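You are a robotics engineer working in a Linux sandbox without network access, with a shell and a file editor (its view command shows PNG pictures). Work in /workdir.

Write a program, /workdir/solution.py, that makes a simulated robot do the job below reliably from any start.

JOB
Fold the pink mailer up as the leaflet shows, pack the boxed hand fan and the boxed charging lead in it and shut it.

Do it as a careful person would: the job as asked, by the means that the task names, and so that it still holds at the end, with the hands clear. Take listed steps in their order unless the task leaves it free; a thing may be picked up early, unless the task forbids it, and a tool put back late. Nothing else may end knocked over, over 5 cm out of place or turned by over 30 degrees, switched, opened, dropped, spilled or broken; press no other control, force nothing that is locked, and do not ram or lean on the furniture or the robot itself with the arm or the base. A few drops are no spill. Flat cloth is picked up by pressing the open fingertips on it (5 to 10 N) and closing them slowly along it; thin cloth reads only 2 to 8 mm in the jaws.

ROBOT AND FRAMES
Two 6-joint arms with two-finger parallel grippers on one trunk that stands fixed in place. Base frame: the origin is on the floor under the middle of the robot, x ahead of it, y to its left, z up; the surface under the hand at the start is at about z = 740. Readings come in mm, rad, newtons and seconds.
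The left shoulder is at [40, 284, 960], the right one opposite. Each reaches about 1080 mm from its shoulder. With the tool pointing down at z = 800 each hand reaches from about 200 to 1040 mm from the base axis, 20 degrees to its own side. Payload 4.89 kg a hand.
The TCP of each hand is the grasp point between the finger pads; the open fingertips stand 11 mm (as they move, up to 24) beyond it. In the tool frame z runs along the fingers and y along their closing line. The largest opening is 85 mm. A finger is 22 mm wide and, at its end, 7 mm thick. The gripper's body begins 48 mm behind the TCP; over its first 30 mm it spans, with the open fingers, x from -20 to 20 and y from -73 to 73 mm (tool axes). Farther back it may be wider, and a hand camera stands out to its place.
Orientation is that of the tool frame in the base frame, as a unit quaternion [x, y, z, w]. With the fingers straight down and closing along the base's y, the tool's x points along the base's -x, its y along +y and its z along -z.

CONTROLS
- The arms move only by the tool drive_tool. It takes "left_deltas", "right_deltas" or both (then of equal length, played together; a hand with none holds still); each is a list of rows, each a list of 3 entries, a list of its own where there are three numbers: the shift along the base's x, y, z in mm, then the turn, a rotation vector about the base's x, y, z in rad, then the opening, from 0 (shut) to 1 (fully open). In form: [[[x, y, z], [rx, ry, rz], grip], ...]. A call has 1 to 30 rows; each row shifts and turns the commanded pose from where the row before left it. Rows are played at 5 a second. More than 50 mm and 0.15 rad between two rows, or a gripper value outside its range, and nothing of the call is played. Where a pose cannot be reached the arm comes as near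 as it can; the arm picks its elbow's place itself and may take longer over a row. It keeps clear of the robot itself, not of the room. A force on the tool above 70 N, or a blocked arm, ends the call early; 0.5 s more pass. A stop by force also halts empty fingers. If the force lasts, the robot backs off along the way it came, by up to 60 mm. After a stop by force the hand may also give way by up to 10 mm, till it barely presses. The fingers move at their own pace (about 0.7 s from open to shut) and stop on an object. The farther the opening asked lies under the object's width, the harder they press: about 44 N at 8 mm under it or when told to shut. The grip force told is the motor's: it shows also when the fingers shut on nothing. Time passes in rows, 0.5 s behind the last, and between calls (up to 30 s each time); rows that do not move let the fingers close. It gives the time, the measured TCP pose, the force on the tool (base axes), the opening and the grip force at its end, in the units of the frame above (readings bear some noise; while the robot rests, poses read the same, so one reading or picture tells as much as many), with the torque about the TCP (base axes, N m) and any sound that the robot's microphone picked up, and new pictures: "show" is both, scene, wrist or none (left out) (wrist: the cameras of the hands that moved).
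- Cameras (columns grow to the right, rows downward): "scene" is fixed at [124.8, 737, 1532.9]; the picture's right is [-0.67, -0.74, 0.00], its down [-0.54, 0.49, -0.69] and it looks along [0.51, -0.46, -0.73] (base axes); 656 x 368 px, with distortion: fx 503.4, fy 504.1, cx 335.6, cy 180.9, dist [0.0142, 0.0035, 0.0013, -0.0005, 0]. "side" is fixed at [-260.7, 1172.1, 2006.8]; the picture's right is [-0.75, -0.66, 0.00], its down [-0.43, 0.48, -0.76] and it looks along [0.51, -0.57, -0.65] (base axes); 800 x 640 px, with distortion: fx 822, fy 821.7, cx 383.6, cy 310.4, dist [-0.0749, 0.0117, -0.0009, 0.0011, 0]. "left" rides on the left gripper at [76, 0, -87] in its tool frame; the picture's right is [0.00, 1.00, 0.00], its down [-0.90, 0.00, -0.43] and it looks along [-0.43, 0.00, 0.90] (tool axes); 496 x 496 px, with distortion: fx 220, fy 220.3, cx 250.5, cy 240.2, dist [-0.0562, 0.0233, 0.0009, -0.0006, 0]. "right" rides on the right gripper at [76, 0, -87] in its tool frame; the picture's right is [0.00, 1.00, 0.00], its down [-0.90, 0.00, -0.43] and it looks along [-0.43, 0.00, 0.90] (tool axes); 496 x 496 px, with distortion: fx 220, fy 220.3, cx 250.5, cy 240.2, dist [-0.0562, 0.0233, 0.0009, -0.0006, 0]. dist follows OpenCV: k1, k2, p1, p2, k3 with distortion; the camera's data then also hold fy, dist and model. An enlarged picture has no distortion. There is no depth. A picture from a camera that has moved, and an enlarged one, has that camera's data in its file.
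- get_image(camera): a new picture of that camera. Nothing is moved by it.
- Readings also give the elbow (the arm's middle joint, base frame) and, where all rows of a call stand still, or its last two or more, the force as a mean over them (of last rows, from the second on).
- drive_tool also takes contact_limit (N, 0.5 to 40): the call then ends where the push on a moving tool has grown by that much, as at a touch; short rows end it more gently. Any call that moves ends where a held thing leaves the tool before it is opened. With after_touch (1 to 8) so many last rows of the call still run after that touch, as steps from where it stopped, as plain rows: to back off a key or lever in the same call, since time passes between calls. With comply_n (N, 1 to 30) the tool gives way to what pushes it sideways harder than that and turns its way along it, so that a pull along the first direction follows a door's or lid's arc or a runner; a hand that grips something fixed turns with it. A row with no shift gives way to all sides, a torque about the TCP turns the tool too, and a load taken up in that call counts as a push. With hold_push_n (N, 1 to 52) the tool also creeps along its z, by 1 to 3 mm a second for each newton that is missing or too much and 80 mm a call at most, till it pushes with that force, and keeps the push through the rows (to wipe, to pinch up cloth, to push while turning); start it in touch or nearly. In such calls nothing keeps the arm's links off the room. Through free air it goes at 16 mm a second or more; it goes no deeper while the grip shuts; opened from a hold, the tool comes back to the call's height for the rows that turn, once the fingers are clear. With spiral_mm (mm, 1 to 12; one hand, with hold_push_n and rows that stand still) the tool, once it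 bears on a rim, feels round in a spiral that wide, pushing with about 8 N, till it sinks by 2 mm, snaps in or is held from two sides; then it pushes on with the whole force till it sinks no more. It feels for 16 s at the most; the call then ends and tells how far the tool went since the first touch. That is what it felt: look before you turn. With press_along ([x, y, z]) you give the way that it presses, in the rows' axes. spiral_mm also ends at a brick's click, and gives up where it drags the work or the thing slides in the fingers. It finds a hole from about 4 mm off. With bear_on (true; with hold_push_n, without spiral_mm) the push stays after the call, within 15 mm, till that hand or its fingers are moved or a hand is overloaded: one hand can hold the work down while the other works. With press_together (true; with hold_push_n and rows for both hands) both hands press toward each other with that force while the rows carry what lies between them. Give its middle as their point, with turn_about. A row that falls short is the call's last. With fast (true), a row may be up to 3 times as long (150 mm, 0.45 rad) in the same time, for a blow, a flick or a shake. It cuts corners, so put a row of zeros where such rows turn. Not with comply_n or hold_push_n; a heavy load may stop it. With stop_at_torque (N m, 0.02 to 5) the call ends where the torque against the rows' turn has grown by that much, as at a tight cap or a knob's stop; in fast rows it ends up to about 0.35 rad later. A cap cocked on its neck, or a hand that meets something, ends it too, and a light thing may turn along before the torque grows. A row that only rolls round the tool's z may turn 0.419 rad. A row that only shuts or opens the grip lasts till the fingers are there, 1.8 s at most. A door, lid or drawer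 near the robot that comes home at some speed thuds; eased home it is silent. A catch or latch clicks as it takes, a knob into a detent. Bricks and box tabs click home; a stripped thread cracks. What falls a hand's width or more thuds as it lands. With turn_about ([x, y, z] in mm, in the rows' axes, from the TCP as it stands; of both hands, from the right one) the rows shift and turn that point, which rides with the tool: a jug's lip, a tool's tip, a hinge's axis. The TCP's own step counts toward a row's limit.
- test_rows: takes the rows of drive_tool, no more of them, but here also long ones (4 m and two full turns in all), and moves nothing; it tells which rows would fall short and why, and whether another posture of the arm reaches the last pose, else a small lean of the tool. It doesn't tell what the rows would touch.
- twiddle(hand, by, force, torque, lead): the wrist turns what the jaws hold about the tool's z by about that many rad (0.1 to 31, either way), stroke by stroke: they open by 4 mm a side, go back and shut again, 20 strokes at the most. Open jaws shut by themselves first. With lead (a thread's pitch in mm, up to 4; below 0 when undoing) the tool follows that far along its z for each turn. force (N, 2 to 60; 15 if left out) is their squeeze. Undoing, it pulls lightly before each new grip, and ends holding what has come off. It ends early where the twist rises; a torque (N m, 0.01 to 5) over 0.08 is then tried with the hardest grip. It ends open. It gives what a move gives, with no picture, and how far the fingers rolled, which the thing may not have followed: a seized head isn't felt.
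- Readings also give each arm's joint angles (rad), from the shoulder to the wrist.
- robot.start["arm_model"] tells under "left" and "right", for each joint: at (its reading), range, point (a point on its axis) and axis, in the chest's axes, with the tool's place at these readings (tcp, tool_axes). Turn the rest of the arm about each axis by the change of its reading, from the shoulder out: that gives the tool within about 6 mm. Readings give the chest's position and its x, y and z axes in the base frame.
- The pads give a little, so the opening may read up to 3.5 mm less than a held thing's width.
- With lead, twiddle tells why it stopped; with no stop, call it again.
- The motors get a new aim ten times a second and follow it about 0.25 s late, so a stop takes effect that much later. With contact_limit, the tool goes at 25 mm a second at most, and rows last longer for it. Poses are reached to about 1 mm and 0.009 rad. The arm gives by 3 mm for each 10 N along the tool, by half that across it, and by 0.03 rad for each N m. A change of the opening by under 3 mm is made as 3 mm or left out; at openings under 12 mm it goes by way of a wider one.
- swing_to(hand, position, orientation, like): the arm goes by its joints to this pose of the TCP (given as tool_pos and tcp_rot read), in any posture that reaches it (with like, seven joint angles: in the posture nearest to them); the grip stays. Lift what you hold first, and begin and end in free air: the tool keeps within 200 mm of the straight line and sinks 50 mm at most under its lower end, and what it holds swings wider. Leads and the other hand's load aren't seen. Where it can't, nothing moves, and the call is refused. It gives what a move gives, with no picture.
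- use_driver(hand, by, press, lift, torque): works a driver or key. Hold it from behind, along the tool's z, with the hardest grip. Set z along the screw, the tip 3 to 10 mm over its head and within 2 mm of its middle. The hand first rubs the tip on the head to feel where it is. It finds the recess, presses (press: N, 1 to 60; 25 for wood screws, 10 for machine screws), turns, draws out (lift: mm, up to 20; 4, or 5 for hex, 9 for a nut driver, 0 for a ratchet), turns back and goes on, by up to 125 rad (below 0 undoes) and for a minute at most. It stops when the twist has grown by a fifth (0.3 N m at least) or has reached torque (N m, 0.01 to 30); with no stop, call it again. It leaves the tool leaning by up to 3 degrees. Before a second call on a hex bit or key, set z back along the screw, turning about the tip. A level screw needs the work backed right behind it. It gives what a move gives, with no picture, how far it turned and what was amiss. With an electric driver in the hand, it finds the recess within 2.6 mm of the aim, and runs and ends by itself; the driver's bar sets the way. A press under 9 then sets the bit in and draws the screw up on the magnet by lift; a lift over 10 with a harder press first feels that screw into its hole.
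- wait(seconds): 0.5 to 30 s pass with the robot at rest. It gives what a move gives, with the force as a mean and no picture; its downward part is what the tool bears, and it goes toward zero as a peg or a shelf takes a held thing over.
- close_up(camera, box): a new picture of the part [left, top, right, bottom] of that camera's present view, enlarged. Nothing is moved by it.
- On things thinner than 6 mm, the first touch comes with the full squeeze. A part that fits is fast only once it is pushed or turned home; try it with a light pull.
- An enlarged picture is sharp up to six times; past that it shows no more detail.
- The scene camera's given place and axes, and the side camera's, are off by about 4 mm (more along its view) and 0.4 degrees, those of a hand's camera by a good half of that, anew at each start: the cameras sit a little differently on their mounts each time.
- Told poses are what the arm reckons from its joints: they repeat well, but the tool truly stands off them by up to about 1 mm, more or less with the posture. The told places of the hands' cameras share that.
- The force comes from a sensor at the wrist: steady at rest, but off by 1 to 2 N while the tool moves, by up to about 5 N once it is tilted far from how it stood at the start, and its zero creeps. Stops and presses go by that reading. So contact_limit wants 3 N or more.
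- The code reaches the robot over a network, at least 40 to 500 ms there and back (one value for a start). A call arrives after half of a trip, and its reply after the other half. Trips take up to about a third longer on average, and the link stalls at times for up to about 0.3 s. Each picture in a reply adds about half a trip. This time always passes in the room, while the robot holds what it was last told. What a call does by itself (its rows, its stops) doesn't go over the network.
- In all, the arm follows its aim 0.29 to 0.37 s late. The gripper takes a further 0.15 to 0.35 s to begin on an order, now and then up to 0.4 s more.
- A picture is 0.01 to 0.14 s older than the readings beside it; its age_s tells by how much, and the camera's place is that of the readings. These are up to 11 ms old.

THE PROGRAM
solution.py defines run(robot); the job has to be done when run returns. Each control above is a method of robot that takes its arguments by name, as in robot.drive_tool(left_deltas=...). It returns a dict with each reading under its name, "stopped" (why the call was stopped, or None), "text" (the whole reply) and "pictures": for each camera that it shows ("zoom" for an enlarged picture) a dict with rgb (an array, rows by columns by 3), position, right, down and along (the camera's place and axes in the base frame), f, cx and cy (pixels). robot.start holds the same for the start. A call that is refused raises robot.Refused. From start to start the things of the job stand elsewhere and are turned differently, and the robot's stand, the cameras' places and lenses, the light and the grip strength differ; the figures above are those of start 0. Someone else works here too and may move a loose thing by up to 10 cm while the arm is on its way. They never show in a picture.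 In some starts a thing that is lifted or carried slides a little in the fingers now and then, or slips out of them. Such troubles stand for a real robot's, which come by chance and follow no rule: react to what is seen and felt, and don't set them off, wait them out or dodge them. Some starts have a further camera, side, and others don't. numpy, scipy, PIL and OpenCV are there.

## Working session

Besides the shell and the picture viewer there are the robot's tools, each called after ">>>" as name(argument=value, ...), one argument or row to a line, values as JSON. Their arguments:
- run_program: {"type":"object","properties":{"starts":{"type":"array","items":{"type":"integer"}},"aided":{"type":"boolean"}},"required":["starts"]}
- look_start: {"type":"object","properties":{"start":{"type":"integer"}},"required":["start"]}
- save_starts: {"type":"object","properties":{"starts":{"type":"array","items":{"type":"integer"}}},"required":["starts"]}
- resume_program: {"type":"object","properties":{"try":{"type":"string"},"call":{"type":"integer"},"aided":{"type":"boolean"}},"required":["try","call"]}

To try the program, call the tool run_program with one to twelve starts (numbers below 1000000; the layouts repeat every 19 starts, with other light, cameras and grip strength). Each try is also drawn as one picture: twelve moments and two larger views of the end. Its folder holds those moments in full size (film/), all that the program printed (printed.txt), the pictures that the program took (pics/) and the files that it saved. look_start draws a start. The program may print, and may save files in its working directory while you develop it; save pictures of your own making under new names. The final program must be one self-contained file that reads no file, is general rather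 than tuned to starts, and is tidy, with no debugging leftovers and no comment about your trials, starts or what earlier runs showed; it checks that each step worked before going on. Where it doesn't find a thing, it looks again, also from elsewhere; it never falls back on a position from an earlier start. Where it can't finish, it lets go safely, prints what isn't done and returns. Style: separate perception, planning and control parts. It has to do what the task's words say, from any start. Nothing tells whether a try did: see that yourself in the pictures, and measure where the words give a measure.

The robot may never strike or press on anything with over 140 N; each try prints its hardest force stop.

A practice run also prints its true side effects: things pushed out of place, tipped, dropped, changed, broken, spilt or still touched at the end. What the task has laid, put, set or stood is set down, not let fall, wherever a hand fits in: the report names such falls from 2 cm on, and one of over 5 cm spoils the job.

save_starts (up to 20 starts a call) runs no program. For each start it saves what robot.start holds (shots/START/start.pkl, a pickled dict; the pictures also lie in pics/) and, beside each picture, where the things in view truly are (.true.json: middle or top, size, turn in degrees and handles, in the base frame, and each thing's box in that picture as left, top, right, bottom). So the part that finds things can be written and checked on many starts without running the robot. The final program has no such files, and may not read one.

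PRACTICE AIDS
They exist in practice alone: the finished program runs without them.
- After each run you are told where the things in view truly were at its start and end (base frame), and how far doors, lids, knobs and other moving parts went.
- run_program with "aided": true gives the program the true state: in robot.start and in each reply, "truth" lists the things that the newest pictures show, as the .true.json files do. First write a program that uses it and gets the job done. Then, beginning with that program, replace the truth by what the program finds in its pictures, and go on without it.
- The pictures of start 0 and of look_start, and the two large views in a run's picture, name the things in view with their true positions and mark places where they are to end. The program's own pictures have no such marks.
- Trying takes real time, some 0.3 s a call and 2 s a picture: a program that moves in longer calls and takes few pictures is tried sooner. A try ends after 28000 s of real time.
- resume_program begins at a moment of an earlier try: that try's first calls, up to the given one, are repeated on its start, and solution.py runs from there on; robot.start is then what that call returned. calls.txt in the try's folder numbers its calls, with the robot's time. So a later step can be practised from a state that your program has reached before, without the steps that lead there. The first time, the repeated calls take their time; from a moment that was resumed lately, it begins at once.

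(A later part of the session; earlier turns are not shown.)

```bash
cd /workdir/dev; sed -n 1,430p f/p3.py
```

```text
# ================================================================================================
# Control
# ================================================================================================

ATTEMPTS = 3
CARRY_HEIGHT = 100.0
LOOKOUTS = ((0, 0), (-120, 0), (90, 60), (0, -130))


class Failure(Exception):
    """A step that could not be done."""


class Arms:
    """Drives the hands through targets, and keeps the last readings and the commanded poses."""

    def __init__(self, robot):
        self.robot, self.reply, self.clicks = robot, robot.start, 0
        self.aim = {side: self.measured(side, min(1.0, self.gap(side) / JAW)) for side in SIDES}

    def reading(self, side, name):
        return np.array(self.reply[f"{NAME[side]}_{name}"], float)

    def measured(self, side, grip):
        axes = Rotation.from_quat(self.reading(side, "tcp_rot")).as_matrix()
        return Target(self.reading(side, "tool_pos"), axes, grip)

    def force(self, side):
        return self.reading(side, "wrist_force")

    def gap(self, side):
        return max(0.0, float(self.reading(side, "finger_gap")))

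    def note(self, reply):
        self.reply = reply
        self.clicks += str(reply.get("heard")).count("click")

    def wait(self, seconds):
        self.note(self.robot.wait(seconds=seconds))

    def settle(self, side):
        """Takes a free hand's measured pose for the commanded one, which bearing down leaves unknown."""
        self.wait(0.5)
        self.aim[side] = self.measured(side, self.aim[side].grip)

    def rows(self, paths, step, swing):
        """Targets for each row, so that the hands pass their own targets together."""
        rows, last = [], self.aim
        for index in range(max(map(len, paths.values()))):
            goals = {side: path[min(index, len(path) - 1)] for side, path in paths.items()}
            moves = {side: self.between(last[side], goal) for side, goal in goals.items()}
            count = max(int(max(np.linalg.norm(shift) / step, np.linalg.norm(twist) / swing)) + 1
                        for shift, twist in moves.values())
            for part in np.arange(1, count + 1) / count:
                rows.append({side: Target(last[side].position + part * shift,
                                          Rotation.from_rotvec(part * twist).as_matrix() @ last[side].axes,
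                                          goals[side].grip) for side, (shift, twist) in moves.items()})
            last = goals
        return rows

    @staticmethod
    def between(start, end):
        return end.position - start.position, Rotation.from_matrix(end.axes @ start.axes.T).as_rotvec()

    def send(self, rows, options):
        deltas = {f"{NAME[side]}_deltas": [] for side in rows[0]}
        for row in rows:
            for side, target in row.items():
                shift, twist = self.between(self.aim[side], target)
                deltas[f"{NAME[side]}_deltas"].append([shift.tolist(), twist.tolist(), float(target.grip)])
                self.aim[side] = target
        self.note(self.robot.drive_tool(**deltas, **options))
        for side in rows[0]:
            measured = self.measured(side, self.aim[side].grip)
            if self.reply["stopped"] or "hold_push_n" in options:
                self.aim[side] = measured
            elif "out of reach" in self.reply["text"] and np.linalg.norm(measured.position - self.aim[side].position) > 8:
                raise Failure(f"the {NAME[side]} hand can't reach its target")
        return self.reply["stopped"] or ""

    def play(self, paths, step=40.0, swing=0.12, carrying=False, **options):
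        """Drives the hands along their paths. Returns False if a touch or a lost load ended them early."""
        rows, slips = self.rows(paths, step, swing), 0
        while rows:
            stop = self.send(rows[:30], options)
            if not stop:
                rows = rows[30:]
            elif "held thing" in stop and not carrying and slips < 5:
                # A panel that was only being pushed has come off a finger.
                slips += 1
                rows = rows[int(re.search(r"row (\d+)", stop)[1]) - 1:]
            elif "held thing" in stop and carrying or "contact_limit" in options and "its limit" not in stop:
                return False
            else:
                raise Failure(stop)
        return True

    def go(self, side, *targets, **options):
        return self.play({side: targets}, **options)

    def rise(self, side, height):
        self.go(side, shifted(self.aim[side], UP * height))

    def grip(self, grip, *sides, rows=5):
        self.play({side: [self.aim[side]._replace(grip=grip)] * rows for side in sides})

    def bear_down(self, side):
        self.go(side, *[self.aim[side]] * 5, hold_push_n=35, bear_on=True, press_along=[0, 0, -1])


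class Cell:
    """The robot with what it knows of its table: the mailer's state, the goods and the free room."""

    def __init__(self, robot):
        self.robot, self.arms = robot, Arms(robot)
        self.mounts, self.gains = {side: np.zeros(6) for side in SIDES}, {}
        self.mailer, self.goods, self.room = None, {}, None
        self.busy = set()   # the hands that are holding something

    @property
    def box(self):
        return Frame.of(self.mailer)

    def views(self, *sides):
        self.arms.wait(0.5)
        pictures = {side: self.robot.get_image(camera=NAME[side])["pictures"][NAME[side]] for side in sides or SIDES}
        return [View(picture, self.mounts[side], self.gains.setdefault(side, white_balance(picture)))
                for side, picture in pictures.items()]

    def expect(self, folds):
        self.mailer = {**self.mailer, **folds}

    def look(self, *checked, sides=SIDES):
        """Updates the mailer's place, and the named folds. Returns how far its place had changed."""
        loose = {name: 3.0 for name in ("front", "back", "lid") if self.mailer[name]}
        loose.update(dict.fromkeys(checked, 6.0))
        for _ in range(ATTEMPTS):
            views = self.views(*sides)
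            state = scan_folds(MAILER, self.mailer, views, checked)
            fit = refine(MAILER, state, {"x": 4, "y": 4, "yaw": 2, **loose}, views)
            if not fit.convincing:
                state = scan_folds(MAILER, locate(MAILER, self.mailer, views, 128, 36).state, views, checked)
                fit = refine(MAILER, state, {"x": 4, "y": 4, "yaw": 2, **loose}, views)
            if fit.convincing:
                before = self.box
                self.expect({name: fit.state[name] for name in PLACE + checked})
                corners = zone(-HALF_X, HALF_X, -HALF_Y, HALF_Y)
                return np.linalg.norm(self.box.point(corners) - before.point(corners), axis=1).max()
            for side in set(sides) - self.busy:
                self.arms.go(side, within_reach(side, shifted(self.arms.aim[side], UP * 50)))
        raise Failure("the mailer can't be made out in the pictures")

    def approach(self, side, hover, *checked):
        """Takes a hand to `hover(box)`, and after the mailer if that has been moved meanwhile."""
        for _ in range(ATTEMPTS):
            self.arms.go(side, within_reach(side, hover(self.box)))
            if self.look(*checked) < 12:
                return
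        raise Failure("the mailer doesn't stay in place")


def survey(cell):
    """Finds the blank and the goods, maps the table and calibrates the hand cameras on the blank."""
    for offset in LOOKOUTS + LOOKOUTS[:1]:
        cell.arms.play({side: [overview(side, offset)] for side in SIDES})
        high = cell.views()
        first = find(MAILER, high, SQUARE_YAW, 72)
        if first is None:
            continue
        square = Frame.of({**first.state, "yaw": SQUARE_YAW})
        cell.arms.play({side: [within_reach(side, tips_at(square, [side * 140, 40, 170], jaws_along_y(side), 1))]
                        for side in SIDES})
        low = cell.views()
        second = locate(MAILER, first.state, low, 24, 6)
        if not second.convincing or np.hypot(*(second.state[k] - first.state[k] for k in "xy")) > 14:
            continue
        cell.mailer = refine(MAILER, second.state, {"x": 20, "y": 20, "yaw": 5}, high + low, calibrate=True).state
        fits = {carton: find(carton, [high[1].tell_cartons(cell.mailer)], 0, 90) for carton in (FAN, LEAD)}
        cell.goods = {carton: fit.state for carton, fit in fits.items() if fit}
        cell.room = Room(high, {MAILER: cell.mailer, **cell.goods})
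        return
    raise Failure("the flat mailer was not found")


def hold_down(cell, side, spot, axes):
    """Presses the open fingertips on a spot of the blank, and leaves them pressing."""
    cell.approach(side, lambda box: tips_at(box, [*spot, 70], axes, 1))
    cell.arms.go(side, tips_at(cell.box, [*spot, 5 + 11 * abs(axes[2, 0])], axes, 1))
    cell.arms.bear_down(side)
    cell.busy.add(side)
    if cell.arms.force(side)[2] < 20:
        raise Failure(f"the {NAME[side]} hand doesn't bear on the blank")


def hold_side_flap(cell, side):
    hold_down(cell, side, (side * 215, 0), jaws_along_y(side, 20))


def let_go(cell, side):
    """Takes a hand that presses or pinches straight up off the mailer."""
    if cell.arms.aim[side].grip < 0.4:
        cell.arms.grip(0.4, side)
    cell.arms.rise(side, TABLE_Z + 115 - cell.arms.aim[side].position[2])
    cell.arms.settle(side)
    cell.busy.discard(side)


def pinch(cell, thickness, *sides):
    """Shuts the fingers. Returns whether each hand now holds card of about that thickness."""
    cell.arms.grip(0, *sides, rows=6)
    return all(abs(cell.arms.gap(side) - thickness) < 2 for side in sides)


def slide(cell, site, spot, axes, thickness):
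    """Slides the mailer to where the next stage has room, the left hand pinching a wall at the spot."""
    clearance = cell.room.clearance(cell.goods)
    goal = choose_place(site, cell.mailer, cell.room.edge, clearance)
    for _ in range(ATTEMPTS + 1):
        if all(abs(cell.mailer[name] - goal[name]) < limit for name, limit in zip(PLACE, (6, 8, 3))):
            return
        cell.approach(LEFT, lambda box: tips_at(box, [*spot, 110], axes, 0.6))
        cell.arms.go(LEFT, tips_at(cell.box, [*spot, 48], axes, 0)._replace(grip=0.6))
        if pinch(cell, thickness, LEFT):
            places = [cell.mailer, *plan_slide(cell.mailer, goal, clearance)]
            way = [tips_at(Frame.of(place), [*spot, 50], axes, 0) for place in places]
            cell.arms.go(LEFT, *way, shifted(way[-1], -2 * UP), step=15, swing=0.06, carrying=True)
            box = Frame(*cell.arms.aim[LEFT][:2]) @ Frame(*way[0][:2]).inverse() @ cell.box
            cell.expect(dict(zip(PLACE, (*box.origin[:2], box.yaw))))
        let_go(cell, LEFT)
        cell.look()
    raise Failure("the mailer could not be slid to a free place")


# ---- Folding -----------------------------------------------------------------------------------


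def feel_height(cell, side, target_at, top):
    """Lowers the hand through `target_at(height)` from the top. The height of its touch, or None."""
    cell.arms.go(side, target_at(top + 6), target_at(top))
    if cell.arms.go(side, target_at(top - 8), step=0.5, contact_limit=3):
        return None
    return cell.arms.aim[side].position[2] - target_at(0).position[2]


def pry(cell, side, edge, outward, camera, arc, by_card=False):
    """Kinks up a free edge of the blank, by a fingertip's friction on it, so that a finger fits under.

    `arc` lists how the edge moves as it rises: (outward, up). The finger ends low beside the edge.
    Its height is taken from the table, or from the card where the finger is beyond the table.
    """
    arms, outward = cell.arms, np.array(outward, float)
    axes = pointing(outward * sin(3) + UP * cos(3), camera)

    def finger(out, height):
        return tips_at(cell.box, edge + outward * out + UP * height, axes, 1, outward)

    cell.approach(side, lambda box: finger(7, 90))
    touch = None if by_card else feel_height(cell, side, lambda height: finger(7, height), 4)
    if touch is not None and abs(touch) < 2:
        level = touch - 0.7
    else:
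        arms.go(side, finger(7, 13))
        touch = feel_height(cell, side, lambda height: finger(-14, height), CARD + 4)
        if touch is None:
            raise Failure("the blank is not under the finger")
        level = touch - CARD + 0.8
        arms.go(side, finger(-14, 13), finger(7, 13), finger(7, level))
    free = arms.force(side)
    arms.go(side, finger(-2, level), step=2)
    push = (arms.force(side) - free) @ cell.box.axes @ outward
    depth = 2 + np.clip((13 - push) / 3, 0, 4)
    arms.go(side, finger(-depth, level))
    arms.go(side, *[finger(out - depth, level + 0.4 + up) for out, up in arc])
    arms.go(side, finger(8, arc[-1][1] + 4), finger(8, 10), finger(7, 4))


def edge_arc(links, top):
    """How a finger that presses on the end of a chain of panels moves as they bend evenly up to an angle."""
    arc = []
    for angle in np.linspace(0, top, 7)[1:]:
        angles = angle * np.arange(1, len(links) + 1) / len(links)
        arc.append((np.dot(links, cos(angles)) - sum(links) + CARD / 2 * sin(angle) + 3 * (1 - cos(angle)),
                    np.dot(links, sin(angles)) + CARD / 2 * (1 - cos(angle)) - 3 * sin(angle)))
    return arc


def under_wall(end, x, angle, radius, drop=0.0):
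    """A point on the outer face of the front (-1) or back (+1) wall, or of what goes on from it."""
    return [x, end * (HALF_Y + radius * cos(angle) + CARD / 2 * sin(angle)),
            radius * sin(angle) + CARD / 2 * (1 - cos(angle)) - drop]


def fold_front_wall(cell):
    """Lifts the front wall and bends it far over, so that it springs back to upright."""
    arms, spot = cell.arms, (50, 80)

    def finger(angle, radius=58, drop=0.0):
        axes = pointing([0, -sin(3), cos(3)], [-1, 0, 0])
        return tips_at(cell.box, under_wall(-1, -40, angle, radius, drop), axes, 1, FRONTWARD)

    arms.go(LEFT, perch(cell.box, LEFT))
    hold_down(cell, RIGHT, spot, holding_axes(cell.box, spot))
    bend = 155
    for attempt in range(ATTEMPTS + 1):
        if cell.mailer["front"] < 20:
            pry(cell, LEFT, [-40, -140.5, 0], FRONTWARD, [-1, 0, 0], edge_arc([74], 45), by_card=attempt % 2)
            lift = [finger(angle, 72, 12) for angle in (12, 12, 22, 33, 45)] + [finger(60, 73, 14), finger(75, 74, 17)]
        else:
            start = min(cell.mailer["front"] - 12, 75)
            lift = [shifted(finger(start, 84), UP * 80), finger(start, 84, 25), finger(75, 74, 17)]
            bend += 2 * (cell.mailer["front"] > 75)
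        arms.go(LEFT, *lift, finger(90, 55), *[finger(angle) for angle in (105, 120, 130, 137, 145, bend)])
        arms.wait(8)
        arms.go(LEFT, *[finger(angle) for angle in (135, 120, 105, 90, 75)], shifted(finger(75), UP * 50),
                perch(cell.box, LEFT))
        cell.expect({"front": 88, "left front ear": -13, "right front ear": -13})
        cell.look("front")
        if cell.mailer["front"] > 84:
            let_go(cell, RIGHT)
            arms.go(RIGHT, within_reach(RIGHT, tips_at(cell.box, [270, 0, 190], jaws_along_y(RIGHT, 10), 1)))
            return
    raise Failure("the front wall doesn't stand up")


def fold_back_wall(cell):
    """Lifts the back wall by the lid and bends it far over, so that it springs back to upright."""
    arms, x = cell.arms, LID_LIFT_X

    def finger(angle, radius=58, drop=0.0, tilt=40, grip=0):
        axes = pointing([0, sin(tilt), cos(tilt)], [-1, 0, 0])
        return tips_at(cell.box, under_wall(1, x, angle, radius, drop), axes, grip, -FRONTWARD)

    def round_the_wing():
        return [tips_at(cell.box, [-200, 125, 130], pointing([0, sin(30), cos(30)], [-1, 0, 0]), 0),
                tips_at(cell.box, [-215, 90, 190], jaws_along_y(LEFT), 0),
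                tips_at(cell.box, [-205, -35, 190], jaws_along_y(LEFT), 0)]

    hold_side_flap(cell, RIGHT)
    bend = 156
    for _ in range(ATTEMPTS + 1):
        if cell.mailer["back"] < 15:
            arc = [(-0.5, 6), (-3, 20), (-7.5, 38), (-14, 56), (-21.5, 73), (-26, 76)]
            pry(cell, LEFT, [x, 340, 0], -FRONTWARD, [-1, 0, 0], arc)
            arms.go(LEFT, finger(0, 280, -2, 3, 1))
            arms.go(LEFT, finger(0, 271.5, -1, 3, 1), step=3)
            lift = [(4, 269, 5), (9, 268, 7), (15, 267, 7), (22, 267, 7), (30, 267, 7), (38, 268, 8), (46, 269, 10),
                    (55, 270, 13), (65, 271, 16), (75, 271, 20), (85, 271, 20), (95, 271, 20), (105, 250, 0), (115, 240, 0)]
            arms.go(LEFT, *[finger(*point, tilt=3, grip=1) for point in lift], finger(125, 245, tilt=20, grip=1), step=30)
            arms.go(LEFT, *[finger(135, 245, grip=grip) for grip in (1, 0.75, 0.5, 0.25, 0, 0)])
            arms.go(LEFT, finger(131, 160), finger(127, 90), finger(127))
        else:
            start = min(cell.mailer["back"] - 15, 70)
            arms.go(LEFT, *round_the_wing()[::-1], *[finger(angle) for angle in np.linspace(start, 127, 6)])
            bend += 2 * (cell.mailer["back"] > 75)
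        arms.go(LEFT, *[finger(angle) for angle in (135, 140, 145, 151, bend)])
        arms.wait(8)
        arms.go(LEFT, *[finger(angle) for angle in (130, 115, 100, 85, 70)])
        arms.go(LEFT, *round_the_wing(), perch(cell.box, LEFT))
        cell.expect({"back": 91, "lid": 13, "tuck": 7, "left back ear": -14, "right back ear": -14})
        cell.look("back", "lid", "front")
        if cell.mailer["back"] > 84:
            return
    raise Failure("the back wall doesn't stand up")


def fold_ears(cell, side):
    """Pushes both ears of a side round, then sweeps them far in, so that they spring back to square."""
    arms = cell.arms
    ears = [f"{NAME[side]} {end} ear" for end in ("back", "front")]
    sweeping = pointing([side * sin(10), -sin(8), 1], [side, 0, 0])

    def poke(x, y, z=15):
        return tips_at(cell.box, [side * x, y, z], jaws_along_y(side, 42), 0)

    def sweep(x, y=4, z=42, grip=0.86):
        return tips_at(cell.box, [side * x, y, z], sweeping, grip)

    for _ in range(ATTEMPTS):
        arms.go(side, tips_at(cell.box, [side * 225, -20, 110], jaws_along_y(side, 30), 0))
        for end, ear in zip((1, -1), ears):
            if cell.mailer[ear] < 55:
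                arms.go(side, poke(215, end * 110, 55), poke(195, end * 122, 40), poke(150, end * 122))
                arms.go(side, *[poke(x, end * y) for x, y in
                                ((152, 68), (148, 42), (138, 30), (125, 24), (110, 22), (92, 20))], step=16)
                arms.go(side, poke(140, end * 10, 20), poke(195, end * 5, 40))
        arms.go(side, *[sweep(200)] * 4)
        arms.go(side, sweep(58), step=10)
        arms.wait(6)
        arms.grip(0, side)
        arms.go(side, sweep(58, -20, 110, 0), perch(cell.box, side)._replace(grip=0))
        cell.expect(dict.fromkeys(ears, 90))
        cell.look("back", "lid", "front", *ears)
        if all(cell.mailer[ear] > 60 for ear in ears):
            cell.expect(dict.fromkeys(ears, 90))
            return
    raise Failure(f"the {NAME[side]} ears don't stay in")


def square_walls(cell):
    """Pushes the front wall upright, and pulls the back wall upright by a wing while leaning the lid back."""
    arms = cell.arms
    nudging = pointing([sin(10), -sin(25), 1], [1, 0, 0])

    def nudge(x, y, z):
        return tips_at(cell.box, [x, y, z], nudging, 0)

    def wing(back, lid, grip, away=0.0):
        return tips_at(lid_frame(cell.box, back, lid), [130 + away, 0, 74 + away], jaws_along_y(RIGHT, 45), grip)

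    for _ in range(ATTEMPTS):
        arms.go(RIGHT, nudge(95, -115, 110), nudge(60, -115, 50))
        arms.go(RIGHT, nudge(60, -75, 50), step=10)
        arms.go(RIGHT, nudge(60, -95, 50), nudge(95, -115, 110))
        back, lid = cell.mailer["back"], cell.mailer["lid"]
        arms.go(RIGHT, tips_at(cell.box, [215, -30, 190], jaws_along_y(RIGHT, 30), 1),
                wing(back, lid, 1, 70), wing(back, lid, 1, 10))
        arms.go(RIGHT, *[wing(85 + (back - 85) * grip, lid, grip) for grip in (0.7, 0.4, 0.2, 0)])
        if pinch(cell, CARD, RIGHT):
            arms.go(RIGHT, wing(89, 0, 0), wing(90, -15, 0), wing(90, -28, 0), step=8)
            arms.wait(5)
            arms.go(RIGHT, wing(91, -6, 0))
        arms.grip(0.6, RIGHT)
        arms.go(RIGHT, wing(91, -6, 0.6, 70), perch(cell.box, RIGHT, along_x=True))
        cell.expect({"front": 88, "back": 88, "lid": -6})
        cell.look("back", "lid", "front")
        if min(cell.mailer["front"], cell.mailer["back"]) > 83 and cell.mailer["lid"] < 3:
            return
    raise Failure("the front and back walls don't stand square")
```

```bash
cd /workdir/dev; sed -n 430,840p f/p3.py
```

```text
def fold_all_ears(cell):
    fold_ears(cell, LEFT)
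    hold_side_flap(cell, LEFT)
    let_go(cell, RIGHT)
    fold_ears(cell, RIGHT)
    square_walls(cell)


def lift_side_flap(cell, side):
    """Lifts a side flap past upright and lets it spring back, so that a finger fits behind it."""
    def finger(angle, drop, tilt=3, grip=1.0):
        point = [side * (HALF_X + 146 * cos(angle)), 0, CARD / 2 + 146 * sin(angle) - drop]
        return tips_at(cell.box, point, jaws_along_x(side, tilt), grip, [side, 0, 0])

    pry(cell, side, [side * 262, 0, 0], [side, 0, 0], FRONTWARD, edge_arc([RIM, 72], 54))
    cell.arms.go(side, *[finger(angle, 15) for angle in (8, 14, 20, 30, 40, 50)], finger(60, 18, 3, 0.8),
                 finger(70, 18, 3, 0.7), finger(80, 20, 6, 0.6), finger(90, 20, 9, 0.5), finger(100, 20, 12, 0.5))
    cell.arms.go(side, *[finger(angle, 16, 12, 0.5) for angle in (90, 75, 60, 45)])


def roll_side_flap(cell, side, folds):
    """Pushes the flap up with the back of one finger and rolls its end in, the other finger outside."""
    def finger(wall, rim, inner, tilt, grip=0.7, along=50.0, off=CARD / 2):
        angle = wall + rim + inner
        x = HALF_X + SIDE_WALL * cos(wall) + RIM * cos(wall + rim) + along * cos(angle) + off * sin(angle)
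        z = CARD / 2 + SIDE_WALL * sin(wall) + RIM * sin(wall + rim) + along * sin(angle) - off * cos(angle)
        return tips_at(cell.box, [side * x, -4, max(z, 62 if wall < 80 else 0)], jaws_along_x(side, tilt), grip,
                       [-side, 0, 0], behind=5)

    stages = [(55, 10, 25, 35), (75, 15, 30, 30), (88, 18, 36, 30), (91, 25, 50, 30), (91, 35, 65, 25),
              (91, 45, 80, 12, 0.6)]
    stages = [stage for stage in stages if sum(stage[:3]) > sum(folds)]
    beyond = finger(*folds, 45, along=105, off=15)
    cell.arms.go(side, shifted(beyond, UP * 40), beyond, finger(*folds, 45, off=12))
    for part in (stages[:-3], stages[-3:]):
        if part:
            cell.arms.go(side, *[finger(*stage) for stage in part], step=15)


def lock_side_wall(cell, side):
    """Squeezes the rolled wall together and presses its tabs into their slots. True if they click."""
    arms, clicks = cell.arms, cell.arms.clicks

    def outer_finger(grip, height):
        return tips_at(cell.box, [side * (HALF_X + 2.2), -4, height], jaws_along_x(side), grip, [side, 0, 0])

    def astride(grip, height):
        return tips_at(cell.box, [side * (HALF_X - RIM / 2), -4, height], jaws_along_x(side), grip)

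    arms.go(side, *[outer_finger(*point) for point in ((0.5, 42), (0.42, 34), (0.42, 24), (0.42, 14)) for _ in range(2)])
    arms.go(side, *[outer_finger(grip, 14) for grip in (0.32, 0.22, 0.14) for _ in range(3)])
    arms.go(side, *[astride(0, 14)] * 4)
    arms.go(side, *[astride(0.12, 14)] * 4)
    for height in (8, 5, 2, -1, -4):
        arms.go(side, *[astride(0.12, height)] * 2)
        if arms.force(side)[2] > 25:
            break
    arms.grip(0, side, rows=4)
    arms.grip(0.25, side, rows=4)
    arms.go(side, astride(0.25, 20))
    return arms.clicks > clicks


def fold_side_wall(cell, side):
    """Raises, rolls over and locks one side wall. The hand ends pinching it."""
    panels = [f"{NAME[side]} {part}" for part in ("wall", "rim", "inner")]

    def inspect(expected):
        cell.arms.go(side, perch(cell.box, side, along_x=True))
        cell.expect(dict(zip(panels, expected)))
        cell.look(panels[0], panels[2])

    for _ in range(ATTEMPTS + 1):
        if cell.mailer[panels[0]] < 22:
            lift_side_flap(cell, side)
            inspect((34, 2, 11))
            if cell.mailer[panels[0]] < 22:
                continue
        folds = [cell.mailer[name] for name in panels]
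        if sum(folds) < 200:
            roll_side_flap(cell, side, folds)
        else:
            cell.arms.go(side, tips_at(cell.box, [side * 75, -4, 100], jaws_along_x(side), 1))
        if lock_side_wall(cell, side) and pinch(cell, RIM + CARD, side):
            cell.expect({**dict.fromkeys(panels, 90), "front": 89, "back": 89})
            cell.busy.add(side)
            return
        let_go(cell, side)
        inspect((90, 90, 90))
    raise Failure(f"the {NAME[side]} side wall doesn't lock")


def fold_side_walls(cell):
    fold_side_wall(cell, RIGHT)
    let_go(cell, LEFT)
    cell.arms.go(LEFT, tips_at(cell.box, [-235, -10, 110], jaws_along_y(LEFT), 1))
    fold_side_wall(cell, LEFT)
    for side in SIDES:
        let_go(cell, side)
    cell.arms.play({side: [perch(cell.box, side, along_x=True)] for side in SIDES})
    cell.look("lid")


# ---- Packing -----------------------------------------------------------------------------------


def travel(cell, target, **options):
    """Takes the right hand to a target, round the open lid."""
    return cell.arms.go(RIGHT, *round_the_lid(cell.box, cell.arms.aim[RIGHT], target), **options)


def carton_views(cell, *sides):
    return [view.tell_cartons(cell.mailer) for view in cell.views(*sides)]


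def sight_carton(cell, carton):
    """Looks for a carton from high up."""
    for offset in LOOKOUTS:
        travel(cell, overview(RIGHT, offset))
        fit = find(carton, carton_views(cell, RIGHT), 0, 90) or find(carton, carton_views(cell, LEFT), 0, 90)
        if fit:
            cell.goods[carton] = fit.state
            return
    raise Failure(f"the {carton.name} was not found")


def inspect_carton(cell, carton):
    """Finds out how a carton lies, by looking at it from two sides. Returns its state."""
    for _ in range(ATTEMPTS + 1):
        middle, views = Frame.of(cell.goods[carton]).origin, []
        for target in viewpoints(cell.box, middle):
            travel(cell, target)
            views += carton_views(cell, RIGHT)
        fit = locate_tumbled(carton, middle, views)
        if fit.convincing:
            cell.goods[carton] = fit.state
            return fit.state
        sight_carton(cell, carton)
    raise Failure(f"the {carton.name} can't be made out in the pictures")


def pick_up(cell, carton, grasp):
    """Grips a carton, if it still lies where it did, and lifts it. Returns whether it came along."""
    arms, state = cell.arms, cell.goods[carton]
    target = holding(grasp, grasp.seat, grasp.opening)
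    near = shifted(target, -25 * target.axes[:, 2])
    travel(cell, upright_over(near, 100))
    fit = refine(carton, state, dict.fromkeys(PLACE, 2), carton_views(cell, RIGHT), (4, 3))
    if not fit.convincing or np.abs(carton.corners(fit.state) - carton.corners(state)).max() > 8:
        return False
    arms.go(RIGHT, shifted(near, UP * 25))
    if not arms.go(RIGHT, near, target, contact_limit=8):
        return False
    arms.grip(0, RIGHT, rows=7)
    x, y, _ = grasp.seat.origin
    seat = Frame.of({"x": x, "y": y, "z": CARRY_HEIGHT, "yaw": grasp.seat.yaw})
    x, y, _ = cell.box.local(seat.origin)
    if abs(x) < HALF_X and abs(y) < HALF_Y:
        seat = cell.box @ Frame([x, -8, CARRY_HEIGHT])
    return carry(cell, carton, within_reach(RIGHT, holding(grasp, seat)), step=20)


def carry(cell, carton, *targets, **options):
    """Moves the carton in the right hand, noting where it gets to. Returns whether it is still held."""
    arms = cell.arms
    gap = arms.gap(RIGHT)
    if gap < carton.size.min() - 4:
        return False
    arms.go(RIGHT, *targets, carrying=True, **options)
    cell.goods[carton] = {**cell.goods[carton], **dict(zip("xy", arms.aim[RIGHT].position))}
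    return "held thing" not in str(arms.reply["stopped"]) and arms.gap(RIGHT) > gap - 4


def put_in(cell, carton, grasp, descent):
    """Lowers the held carton into the mailer through (Y, Z, tilt). Returns whether it got to the floor."""
    def over_floor(x, y, z, tilt=0.0):
        return holding(grasp, cell.box @ Frame([x, y, z], turn([1, 0, 0], -tilt)))

    entry = over_floor(np.clip(cell.box.local(grasp.seat.origin)[0], 0, 280), -15, CARRY_HEIGHT)
    if not carry(cell, carton, *round_the_lid(cell.box, cell.arms.aim[RIGHT], entry)):
        return False
    cell.look(sides=(LEFT,))
    way = [over_floor(0, *point) for point in descent]
    return (carry(cell, carton, over_floor(0, -8, CARRY_HEIGHT), way[0])
            and carry(cell, carton, *way[1:], step=5, contact_limit=5)
            and cell.arms.aim[RIGHT].position[2] - way[-1].position[2] < 18)


def put_aside(cell, carton, grasp):
    """Sets the held carton down flat beside the mailer, to be taken afresh."""
    others = {shape: state for shape, state in cell.goods.items() if shape is not carton}
    seat = spare_seat(cell.box, carton, cell.room.edge, cell.room.clearance(others))
    high, low, down = (holding(grasp, seat @ Frame(UP * z)) for z in (CARRY_HEIGHT, 40, -5))
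    lifted = shifted(cell.arms.aim[RIGHT], UP * (high.position - cell.arms.aim[RIGHT].position))
    if carry(cell, carton, lifted, *round_the_lid(cell.box, lifted, high), low):
        carry(cell, carton, down, step=5, contact_limit=5)


def release(cell, grasp):
    """Opens the right hand just enough, and takes it up."""
    arms = cell.arms
    arms.grip(min(1, max(arms.aim[RIGHT].grip, max(arms.gap(RIGHT), grasp.width) / JAW + 0.12)), RIGHT, rows=6)
    near = shifted(arms.aim[RIGHT], -25 * arms.aim[RIGHT].axes[:, 2])
    arms.go(RIGHT, within_reach(RIGHT, near), upright_over(near, 80))


def pack(cell, carton, height, descent):
    """Puts a carton into the mailer. One that slips, even into the mailer, is taken again and set down."""
    set_down = False
    for _ in range(4 * ATTEMPTS):
        cell.look(sides=(LEFT,))
        state = inspect_carton(cell, carton)
        others = {shape: where for shape, where in cell.goods.items() if shape is not carton}
        stowed = is_stowed(cell.box, carton, state)
        if stowed and set_down:
            return
        grasp = plan_grasp(carton, state, height, {MAILER: cell.mailer, **others})
        if grasp is None:
            if stowed:
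                return
            make_room_to_pack(cell)
            continue
        held = pick_up(cell, carton, grasp)
        set_down = held and abs(grasp.lean) < 20 and put_in(cell, carton, grasp, descent)
        if held and not set_down:
            put_aside(cell, carton, grasp)
        release(cell, grasp)
    raise Failure(f"the {carton.name} could not be put into the mailer")


def make_room_to_pack(cell):
    travel(cell, overview(RIGHT, LOOKOUTS[0]))
    slide(cell, PACKING_SITE, (-HALF_X + RIM / 2, -15), jaws_along_x(LEFT), RIM + CARD)
    cell.arms.go(LEFT, perch(cell.box, LEFT, along_x=True))


def find_goods(cell):
    for carton in (LEAD, FAN):
        sight_carton(cell, carton)
    make_room_to_pack(cell)


def pack_lead(cell):
    """Sets the lead down in the middle of the mailer and pushes it toward the back wall."""
    def push(y, z):
        return tips_at(cell.box, [np.clip((low[0] + high[0]) / 2, -25, 25), y, z], jaws_along_x(RIGHT), 0.6)

    pack(cell, LEAD, 4, [(0, 88, 0), (0, 0, 0)])
    for _ in range(ATTEMPTS + 1):
        low, high = extent(cell.box, LEAD, cell.goods[LEAD])
        if low[1] > 7:
            return
        start = np.clip(low[1] - 19, -51, -15)
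        cell.arms.go(RIGHT, push(-15, 130), push(start, 90))
        if cell.arms.go(RIGHT, push(start, 8), contact_limit=6):
            cell.arms.go(RIGHT, push(1, 8), step=10)
        cell.arms.go(RIGHT, push(-12, 25), push(-15, 100))
        cell.look(sides=(LEFT,))
        inspect_carton(cell, LEAD)
    raise Failure("the boxed charging lead leaves no room for the fan")


def pack_fan(cell):
    """Sets the fan down in front of the lead, tilted so that the fingers clear the front wall."""
    pack(cell, FAN, 20, [(-5, 85, 0), (-16, 34, 12), (-20, 26, 12), (-20, 5, 12)])


# ---- Shutting ----------------------------------------------------------------------------------


def bend_tuck_flap(cell):
    """Bends the tuck flap far over while the left hand holds the mailer by its side wall."""
    arms = cell.arms

    def on_wall(height, grip):
        return tips_at(cell.box, [-HALF_X + RIM / 2, -15, height], jaws_along_x(LEFT), grip)

    for _ in range(ATTEMPTS):
        cell.approach(RIGHT, lambda box: perch(box, RIGHT), "lid")
        box, lid, tuck = cell.box, cell.mailer["lid"], cell.mailer["tuck"]
        above = tips_at(box, [90, -20, 295], jaws_along_y(RIGHT, 30), 0.7)
        arms.play({LEFT: [on_wall(110, 0.5), on_wall(100, 0.5), on_wall(48, 0.5)],
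                   RIGHT: [above, tuck_target(box, lid, tuck, 0.7, 60), tuck_target(box, lid, tuck, 0)._replace(grip=0.7)]})
        held = pinch(cell, RIM + CARD, LEFT) and pinch(cell, CARD, RIGHT)
        if held:
            arms.go(RIGHT, *[tuck_target(box, -5 - angle / 5.5, angle, 0) for angle in range(15, 116, 10)])
            arms.wait(5)
            arms.go(RIGHT, *[tuck_target(box, -8 - (angle - 65) / 3, angle, 0) for angle in range(105, 60, -10)])
            held = arms.gap(RIGHT) > 1
        arms.grip(0.45, LEFT, RIGHT)
        arms.play({LEFT: [on_wall(110, 0.5), perch(box, LEFT, along_x=True)],
                   RIGHT: [shifted(arms.aim[RIGHT], -60 * arms.aim[RIGHT].axes[:, 2]),
                           tips_at(box, [180, -50, 250], jaws_along_y(RIGHT, 25), 0.6)]})
        if held:
            cell.expect({"lid": -8, "tuck": 65})
            return
    raise Failure("the tuck flap could not be gripped")


def fold_wings(cell):
    """Both hands fold the wings in and lower the lid till the wings are between the side walls."""
    arms = cell.arms

    def both(*stages):
        arms.play({side: [wing_target(cell.box, side, *stage) for stage in stages] for side in SIDES})

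    for _ in range(ATTEMPTS):
        arms.play({side: [tips_at(cell.box, [side * 175, -20, 228], jaws_along_y(side, 10), 0.6)] for side in SIDES})
        cell.look("lid", "left wing", "right wing")
        lid, wings = cell.mailer["lid"], {side: cell.mailer[f"{NAME[side]} wing"] for side in SIDES}
        arms.play({side: [wing_target(cell.box, side, lid, wings[side], 0.6, 75),
                          wing_target(cell.box, side, lid, wings[side], 0)._replace(grip=0.6)] for side in SIDES})
        if pinch(cell, CARD, LEFT, RIGHT):
            both(*[(min(lid, 10), wing, 0) for wing in np.linspace(min(wings.values()), 96, 9)])
            both(*[(angle, 96, 0) for angle in np.linspace(min(lid, 10), 47, 9)])
            if min(map(arms.gap, SIDES)) > 1:
                return
        arms.grip(0.4, LEFT, RIGHT)
        arms.play({side: [shifted(arms.aim[side], -70 * arms.aim[side].axes[:, 2])] for side in SIDES})
    raise Failure("the wings could not be folded in")


def leave_wing(cell, side):
    off = wing_target(cell.box, side, 47, 96, 0.2, 70)
    cell.arms.grip(0.2, side)
    cell.arms.go(side, off, tips_at(cell.box, [side * 190, -70, 190], jaws_along_y(side, 10), 0.2))


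def shut_lid(cell):
    """Folds the wings in, steers the tuck flap behind the front wall and presses the lid home."""
    arms = cell.arms

    def press(lid, tilt):
        axes = pointing([0, -sin(tilt), cos(tilt)], [1, 0, 0])
        point = cell.box.local(lid_frame(cell.box, 89, lid).point([25, CARD / 2, 86]))
        return tips_at(cell.box, point, axes, 1, -FRONTWARD)

    for _ in range(ATTEMPTS):
        fold_wings(cell)
        box = cell.box
        leave_wing(cell, RIGHT)
        arms.go(RIGHT, tips_at(box, [150, -40, 215], jaws_along_y(RIGHT), 0.9), cap_target(box, 47, 60, 50),
                cap_target(box, 47, 60))
        leave_wing(cell, LEFT)
        stages = [[cap_target(box, *folds) for folds in ((47, 70), (47, 80), (48, 90), (49, 100), (50, 110))],
                  [cap_target(box, 55, 110), cap_target(box, 60, 110)], [cap_target(box, 66, 108)],
                  [press(66, 20), press(66, 20), press(72, 15)], [press(80, 10)], [press(86, 5)], [press(93, 5)]]
        for stage in stages:
            arms.go(RIGHT, *[target for target in stage for _ in range(2)])
            if arms.force(RIGHT)[2] > 18:
                break
        else:
            arms.wait(8)
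        arms.rise(RIGHT, 100)
        arms.play({side: [perch(box, side)] for side in SIDES})
        flaps = ("lid", "tuck", "left wing", "right wing")
        cell.expect(dict.fromkeys(flaps, 90))
        arms.wait(2)
        cell.look(*flaps)
        if cell.mailer["lid"] > 85 and all(cell.mailer[name] > 75 for name in flaps):
            return
    raise Failure("the lid doesn't stay shut")


def clear_hands(cell):
    """Sets down what the right hand may be carrying, opens the fingers and takes the hands up."""
    arms = cell.arms
    if arms.aim[RIGHT].grip == 0 and arms.gap(RIGHT) > 15:
        down = shifted(arms.aim[RIGHT], UP * (TABLE_Z + 20 - arms.aim[RIGHT].position[2]))
        arms.go(RIGHT, down, step=5, contact_limit=5, carrying=True)
    for side in SIDES:
        arms.grip(min(1, max(arms.aim[side].grip, arms.gap(side) / JAW + 0.2)), side)
        back = shifted(arms.aim[side], -70 * arms.aim[side].axes[:, 2])
        arms.go(side, within_reach(side, back), within_reach(side, shifted(back, UP * 40)))


STEPS = (
    ("find the mailer", survey),
    ("fold the front wall up", fold_front_wall),
    ("make room to fold", lambda cell: slide(cell, FOLDING_SITE, (-40, -HALF_Y), jaws_along_y(LEFT), CARD)),
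    ("fold the back wall up", fold_back_wall),
    ("fold the ears in", fold_all_ears),
    ("roll the side walls over", fold_side_walls),
    ("find the goods", find_goods),
    ("pack the boxed charging lead", pack_lead),
    ("pack the boxed hand fan", pack_fan),
    ("bend the tuck flap", bend_tuck_flap),
    ("shut the lid", shut_lid),
)


def run(robot):
    cell = Cell(robot)
    for index, (_, step) in enumerate(STEPS):
        try:
            step(cell)
        except (Failure, robot.Refused) as error:
            print(f"Stopped: {error}. Not done: {'; '.join(name for name, _ in STEPS[index:])}.")
            break
    else:
        print("The mailer is folded, packed and shut.")
    try:
        clear_hands(cell)
    except (Failure, robot.Refused) as error:
        print(f"The hands could not be taken clear: {error}.")
```

```bash
cd /workdir/dev; cat harness.py; cat build.py; cat vl.py; cat lg.sh sm.sh; cat ed.py; ls ..; ls ../tries 2>/dev/null | tail -8
```

```text
# ======== DEV HARNESS ========
import sys, pickle, base64, time as _time, traceback
np.set_printoptions(precision=1, suppress=True, linewidth=200)
_LOG=open('log.txt','w')
def log(*a): print(*a,file=_LOG); _LOG.flush()
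_N={'front wall':'front','back wall':'back','lid':'lid','tuck flap':'tuck'}
for _s in ('left','right'): _N.update({f'{_s} front ear':f'{_s} front ear',f'{_s} back ear':f'{_s} back ear',f'{_s} lid wing':f'{_s} wing',f'{_s} outer wall':f'{_s} wall',f'{_s} wall top':f'{_s} rim',f'{_s} inner wall':f'{_s} inner'})
def _ab(k): return {'front':'F','back':'B','lid':'L','tuck':'T'}.get(k) or k[0]+{'wing':'G'}.get(k.split()[1],k.split()[1][0].upper())
def _callers():
    f=sys._getframe(1); out=[]
    while f:
        if f.f_globals is globals() and f.f_lineno<_END and f.f_code.co_name not in ('go','play','send','rise','grip','wait','bear_down','<lambda>','<listcomp>','views','both'): out.append(f'{f.f_code.co_name}:{f.f_lineno}')
        f=f.f_back
    return out
class Spy:
    def __init__(s,robot,n):
        s.r=robot; s.start=robot.start; s.Refused=robot.Refused; s.n=n; s.m={}; s.items={}; s.told={}; s.cell=None; s.shots=[]; s.all=[]; s.fresh=set()
        s.note(s.start)
    def note(s,o):
        for t in o.get('truth') or []:
            n=t['name']
            if n=='pink mailer': s.m.update(x=t['centre'][0],y=t['centre'][1],yaw=t['yaw'],z=t['centre'][2],tilt=t['tilt'])
            elif n[12:] in _N: s.m[_N[n[12:]]]=t['now']; s.fresh.add(_N[n[12:]])
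            elif n.startswith(('boxed','mailer leaf')): s.items[n]=t
    def changes(s):
        out=[]
        for k,v in s.m.items():
            if abs(v-s.told.get(k,0))>=1.5: s.told[k]=v; out.append(f'{_ab(k) if k in _N.values() else k}={v:.0f}')
        for k,t in s.items.items():
            v=np.array([*t['centre'],t['yaw'],t['tilt']])
            if np.abs(v-s.told.get(k,0)).max()>2: s.told[k]=v; out.append(f'{k.split()[-1]}{v.astype(int)}')
        return ' '.join(out)
    def __getattr__(s,name):
        def call(**k):
            o=getattr(s.r,name)(**k); s.n+=1; s.note(o)
            if name=='get_image': s.shots.append((s.n,k['camera'])); s.all.append(s.shots[-1]); return o
            c=_callers(); ch=s.changes()
            ex={a:b for a,b in o.items() if not a.startswith(('left_','right_','chest','left joints','right joints','stopped in')) and a not in('stops so far','text','time','truth','pictures') and b is not None}
            if name=='wait' and k['seconds']<1 and not ch and not ex: return o
            st=s.m if 'x' in s.m else s.cell and s.cell.mailer
            box=Frame.of(st) if st else TABLE; H=[]
            for h in ('left','right'):
                if h+'_deltas' in k:
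                    R=Rotation.from_quat(o[h+'_tcp_rot']).as_matrix(); g=o[h+'_finger_gap']
                    H.append(f"{h[0].upper()}{box.local(o[h+'_tool_pos']+R[:,2]*tip_length(min(1,max(0,g/85)))).round().astype(int)}{(o[h+'_wrist_force']@box.axes).round().astype(int)}g{g:.0f}")
            log(f"#{s.n} {o['time']:.0f}",c[0] if c else '',*H,ch,*(['!!',str(ex)[:150]] if ex and not (c and 'feel_height' in c[0]) else []))
            return o
        return call
_REC=dict(looks=[],states=[],sights=[])
def _save(): pickle.dump(_REC,open('rec.pkl','wb'))
def _snapshot(cell,name):
    room=cell.room and (cell.room.edge,np.packbits(cell.room.blocked>0).tobytes())
    _REC['states'].append(dict(n=cell.robot.n,name=name,mailer=cell.mailer and {k:float(v) for k,v in cell.mailer.items()},goods={k.name:{a:float(b) for a,b in v.items()} for k,v in cell.goods.items()},room=room and (float(room[0]),room[1]),
        mounts={k:v.tolist() for k,v in cell.mounts.items()},busy=set(cell.busy),gains={k:v.tolist() for k,v in cell.gains.items()},aim={k:(v[0].tolist(),v[1].tolist(),float(v[2])) for k,v in cell.arms.aim.items()},m=dict(cell.robot.m))); _save()
def _restore(cell,d):
    cell.mailer=d['mailer']; cell.goods={s:d['goods'][s.name] for s in (FAN,LEAD) if s.name in d['goods']}; cell.busy=d['busy']; cell.gains={k:np.array(v) for k,v in d['gains'].items()}
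    cell.room=Room.__new__(Room); cell.room.edge=d['room'][0]; cell.room.blocked=np.unpackbits(np.frombuffer(d['room'][1],np.uint8)).reshape(Room.SIZE)
    cell.mounts={k:np.array(v) for k,v in d['mounts'].items()}; cell.arms.aim={k:Target(np.array(v[0]),np.array(v[1]),v[2]) for k,v in d['aim'].items()}
    cell.robot.m={**d['m'],**cell.robot.m}
def _traced(f,name):
    def g(cell,*a,**k):
        log(f'== {name}',*[x for x in a if isinstance(x,int)],f'after #{cell.robot.n}'); _snapshot(cell,name); return f(cell,*a,**k)
    return g
for _f in ('fold_ears','square_walls','fold_side_wall','roll_side_flap','fold_wings','pick_up','tuck_in'):
    if _f in globals(): globals()[_f]=_traced(globals()[_f],_f)
STEPS=tuple((n,_traced(f,n)) for n,f in STEPS)
_refine=refine; _fits=[]
def refine(*a,**k):
    f=_refine(*a,**k); _fits.append(f); return f
_look=Cell.look
def _look2(s,*checked,**k):
    spy=s.robot; spy.shots.clear(); _fits.clear(); spy.fresh.clear(); before=dict(s.mailer); t=_time.process_time()
    try: return _look(s,*checked,**k)
    finally:
        f=_fits[-1]; m=spy.m
        _REC['looks'].append(dict(shots=list(spy.shots),by=_callers()[:2],before=before,after=dict(f.state),checked=checked,truth=dict(m),fresh=set(spy.fresh),mounts={a:b.copy() for a,b in s.mounts.items()})); _save()
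        log(f'  look#{spy.n}',_callers()[0],f'x{len(_fits)} n{f.matched} s{f.share:.2f}',np.array([f.state[a]-(m.get(a) or before[a]) for a in PLACE]),*[f"{_ab(a)}={f.state[a]:.0f}"+(f"/{m[a]:.0f}"+'?'*(a not in spy.fresh) if a in m else '') for a in checked],f'{_time.process_time()-t:.1f}s')
Cell.look=_look2
def _sighted(f):
  def g(cell,shape,*a,**k):
    spy=cell.robot; first=len(spy.all); before=cell.goods.get(shape); t0=_time.process_time()
    try: return f(cell,shape,*a,**k)
    finally:
        st=cell.goods.get(shape); t=spy.items.get(shape.name); _REC['sights'].append(dict(shots=spy.all[first:],by=f.__name__,before=before,shape=shape.name,after=st,truth=t,mailer=dict(cell.mailer),mounts={a:b.copy() for a,b in cell.mounts.items()})); _save()
        F=[x for x in _fits if x.state is st]
        if st: log(f'  sight#{spy.n}',shape.name.split()[-1],f.__name__[0]+str(len(spy.all)-first),cell.box.local(Frame.of(st).origin),np.array([(st['yaw']-cell.mailer['yaw']+90)%180-90,st['pitch'],st['roll']]),t and Frame.of(st).origin-t['centre'],*[f'n{x.matched} s{x.share:.2f}' for x in F],f'{_time.process_time()-t0:.1f}s')
  return g
sight_carton=_sighted(sight_carton); inspect_carton=_sighted(inspect_carton)
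_DROPS=[]; _carry=carry
def carry(cell,carton,*targets,**k):
    if _DROPS and _DROPS[0][0] is carton and len(targets)==2 and 'put_in' in _callers()[0] and not k and abs(cell.box.local(targets[0].position)[0])<40 and cell.arms.gap(RIGHT)>14:
        _,x,y=_DROPS.pop(0); log('== test drop',x,y,f'after #{cell.robot.n}')
        if _carry(cell,carton,shifted(targets[0],cell.box.axes@[x,y,0])): cell.arms.grip(1,RIGHT); cell.arms.rise(RIGHT,60); cell.arms.grip(0,RIGHT)
        return False
    return _carry(cell,carton,*targets,**k)
def drops(*d): return (('drops',lambda cell:_DROPS.extend(d)),)
_run=run; _Cell=Cell
def run(robot):
    global Cell, STEPS
    state=_STATE and pickle.loads(base64.b64decode(_STATE)); spy=Spy(robot,state['n'] if state else 0)
    def make(r):
        spy.cell=_Cell(r)
        if state: _restore(spy.cell,state)
        return spy.cell
    Cell=make; STEPS=eval(_STEPS); _run(spy)
"""build.py [steps-expr [RUN CALL]] ; build.py final"""
import sys,glob,pickle,base64
src=''.join(open(f'/workdir/dev/f/p{i}.py').read() for i in range(4)); a=sys.argv[1:]
if a!=['final']:
    st=None
    if len(a)>1:
        S=pickle.load(open(glob.glob(f'/workdir/runs/{a[1]}*/rec.pkl')[0],'rb'))['states']; d=[s for s in S if s['n']==int(a[2])][0]; print('state',d['name'],d['n']); st=base64.b64encode(pickle.dumps(d,4)).decode()
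    src+=f'_END={src.count(chr(10))+1}; _STEPS={(a[0] if a else "STEPS")!r}; _STATE={st!r}\n'+open('/workdir/dev/harness.py').read()
compile(src,'s','exec'); open('/workdir/solution.py','w').write(src)
"""vl.py RUN CALL.. : overlay of looks / sights"""
import pickle,glob,sys,json
from PIL import Image
exec(''.join(open(f'/workdir/dev/f/p{i}.py').read() for i in range(4)))
np.set_printoptions(precision=1,suppress=True,linewidth=200)
def pic(d,n,c):
    G=[int(l.split()[0]) for l in open(d+'/calls.txt') if 'get_image' in l]; F=sorted(glob.glob(d+'/pics/*.png'),key=lambda f:int(f.split('/')[-1].split('_')[0]))
    f=F[G.index(n)-len(G)]; assert c in f.split('/')[-1],(f,n,c)
    p=json.load(open(f[:-3]+'json')); p['rgb']=np.array(Image.open(f).convert('RGB')); return p
def gains(d,c):
    g=pickle.load(open(d+'/rec.pkl','rb'))['states'][-1].get('gains')
    return np.array(g[-1 if c=='left' else 1]) if g else white_balance(pic(d,3 if c=='left' else 4,c))
def load(d,L): return [View(pic(d,n,c),L['mounts'][-1 if c=='left' else 1].copy(),gains(d,c)).tell_cartons(L.get('mailer') or L['after']) for n,c in L['shots']]
def cls(v):
    o=np.full(v.rgb.shape,170,np.uint8)
    for m,c in ((v.colour[FAN],(255,255,255)),(v.dark,(0,0,0)),(v.green,(0,120,0)),(v.pink,(255,120,200)),(v.blue,(0,60,255)),(v.orange,(255,140,0))): o[m]=c
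    return o
def draw(v,shape,state,classes=False):
    im=cls(v) if classes else np.uint8(v.rgb.clip(0,255)).copy()
    if state is None: return im
    fr=shape.frames(state); P=v.project(placed(fr,outline(shape,fr,v.camera().origin,4))); n=unit(P[:,1]-P[:,0]); e=find_edges(shape,v,P[:,0],n,3)
    for p,x in zip(P[:,0],e):
        if np.isfinite(p[0]) and np.abs(p).max()<2000: cv2.circle(im,tuple(int(a) for a in p.round()),1,(0,0,255) if abs(x)<1.5 else (255,255,0),-1)
    return im
def sheet(ims,nx=4,path='/workdir/pics/a.png',size=None):
    nx=min(nx,len(ims))
    if size: ims=[cv2.resize(i,(size,size),interpolation=cv2.INTER_AREA) for i in ims]
    while len(ims)%nx: ims.append(0*ims[0])
    Image.fromarray(np.vstack([np.hstack(ims[i:i+nx]) for i in range(0,len(ims),nx)])).save(path)
if __name__=='__main__':
    d=sorted(glob.glob(f'/workdir/runs/{sys.argv[1]}*'))[-1]; R=pickle.load(open(d+'/rec.pkl','rb')); ims=[]
    for a in sys.argv[2:]:
        L=[l for l in R['looks']+R['sights'] if any(n==int(a.strip('c')) for n,_ in l['shots'])][0]; shape={FAN.name:FAN,LEAD.name:LEAD}.get(L.get('shape'),MAILER)
        L=dict(L,shots=[s for s in L['shots'] if 0<=int(a.strip('c'))-s[0]<2])
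        ims+=[draw(v,shape,L['after'],'c' in a) for v in load(d,L)]
    sheet(ims,size=400 if len(ims)>2 else None)
# lg.sh RUNGLOB [from [to]]
f=$(ls -d /workdir/runs/$1* | tail -1)/log.txt
awk -v a=${2:-0} -v b=${3:-9999} '/^#/{n=substr($1,2)+0} n>=a&&n<=b' $f | sed -E 's/ +/ /g; s/\[ /[/g' | cut -c1-${W:-220}
# short summary of runs: sm.sh RUNPREFIX
for d in /workdir/runs/$1*; do echo "--- $(basename $d): $(head -c 300 $d/printed.txt)"; python3 - $d <<'P'
import sys,re
out=[]
for l in open(sys.argv[1]+'/log.txt'):
    if l.startswith('=='): out.append('|'+''.join(w[0] for w in re.split('[ _]',l[3:].split(' after')[0]))+l.split()[-1])
    m=re.search(r'look#(\d+) \S+ x(\d+) n(\d+) s([\d.]+) \[(.*?)\](.*) [\d.]+s',l)
    if m:
        e=max(abs(float(x)) for x in m[5].split()); odd=int(m[2])>1 or float(m[4])<0.65 or e>2.2
        if odd: out.append(f'(#{m[1]} x{m[2]} n{m[3]} s{m[4]} e{e})')
        if m[6].strip(): out.append(m[6].strip().replace('=','').replace(' ',','))
    m=re.search(r'sight#(\d+) (\w+) (\w+) (.*)',l)
    if m and m[3] not in('s1','i2'): out.append(f'(#{m[1]} {m[2]} x{m[3]})')
    if '!!' in l and 'click' not in l and 'as much as' not in l and not ('held thing' in l and not re.search('carry|pick|pack|slide|tuck_f|wings',l)): out.append('!!'+l.split()[0]+l.split()[2]+l.split('!!')[1][13:90])
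print(' '.join(out))
P
done
import glob
def rep(a,b,files=None,n=1):
    F=[f for f in (files or sorted(glob.glob('/workdir/dev/f/p[0-9].py'))) if a in open(f).read()]
    assert len(F)==1,(len(F),a); s=open(F[0]).read(); assert n==0 or s.count(a)==n,(s.count(a),a); open(F[0],'w').write(s.replace(a,b))
def redef(name,new):
    """replace a top-level def/class"""
    import re
    for f in sorted(glob.glob('/workdir/dev/f/p[0-9].py')):
        s=open(f).read(); m=re.search(rf'^(def|class) {name}\b.*?(?=\n\n\n\S|\n\Z)',s,re.S|re.M)
        if m: open(f,'w').write(s[:m.start()]+new.strip('\n')+s[m.end():] if new else s[:m.start()]+s[m.end()+3:]); return
    assert 0,name
dev
pics
runs
shots
solution.py
start0
```

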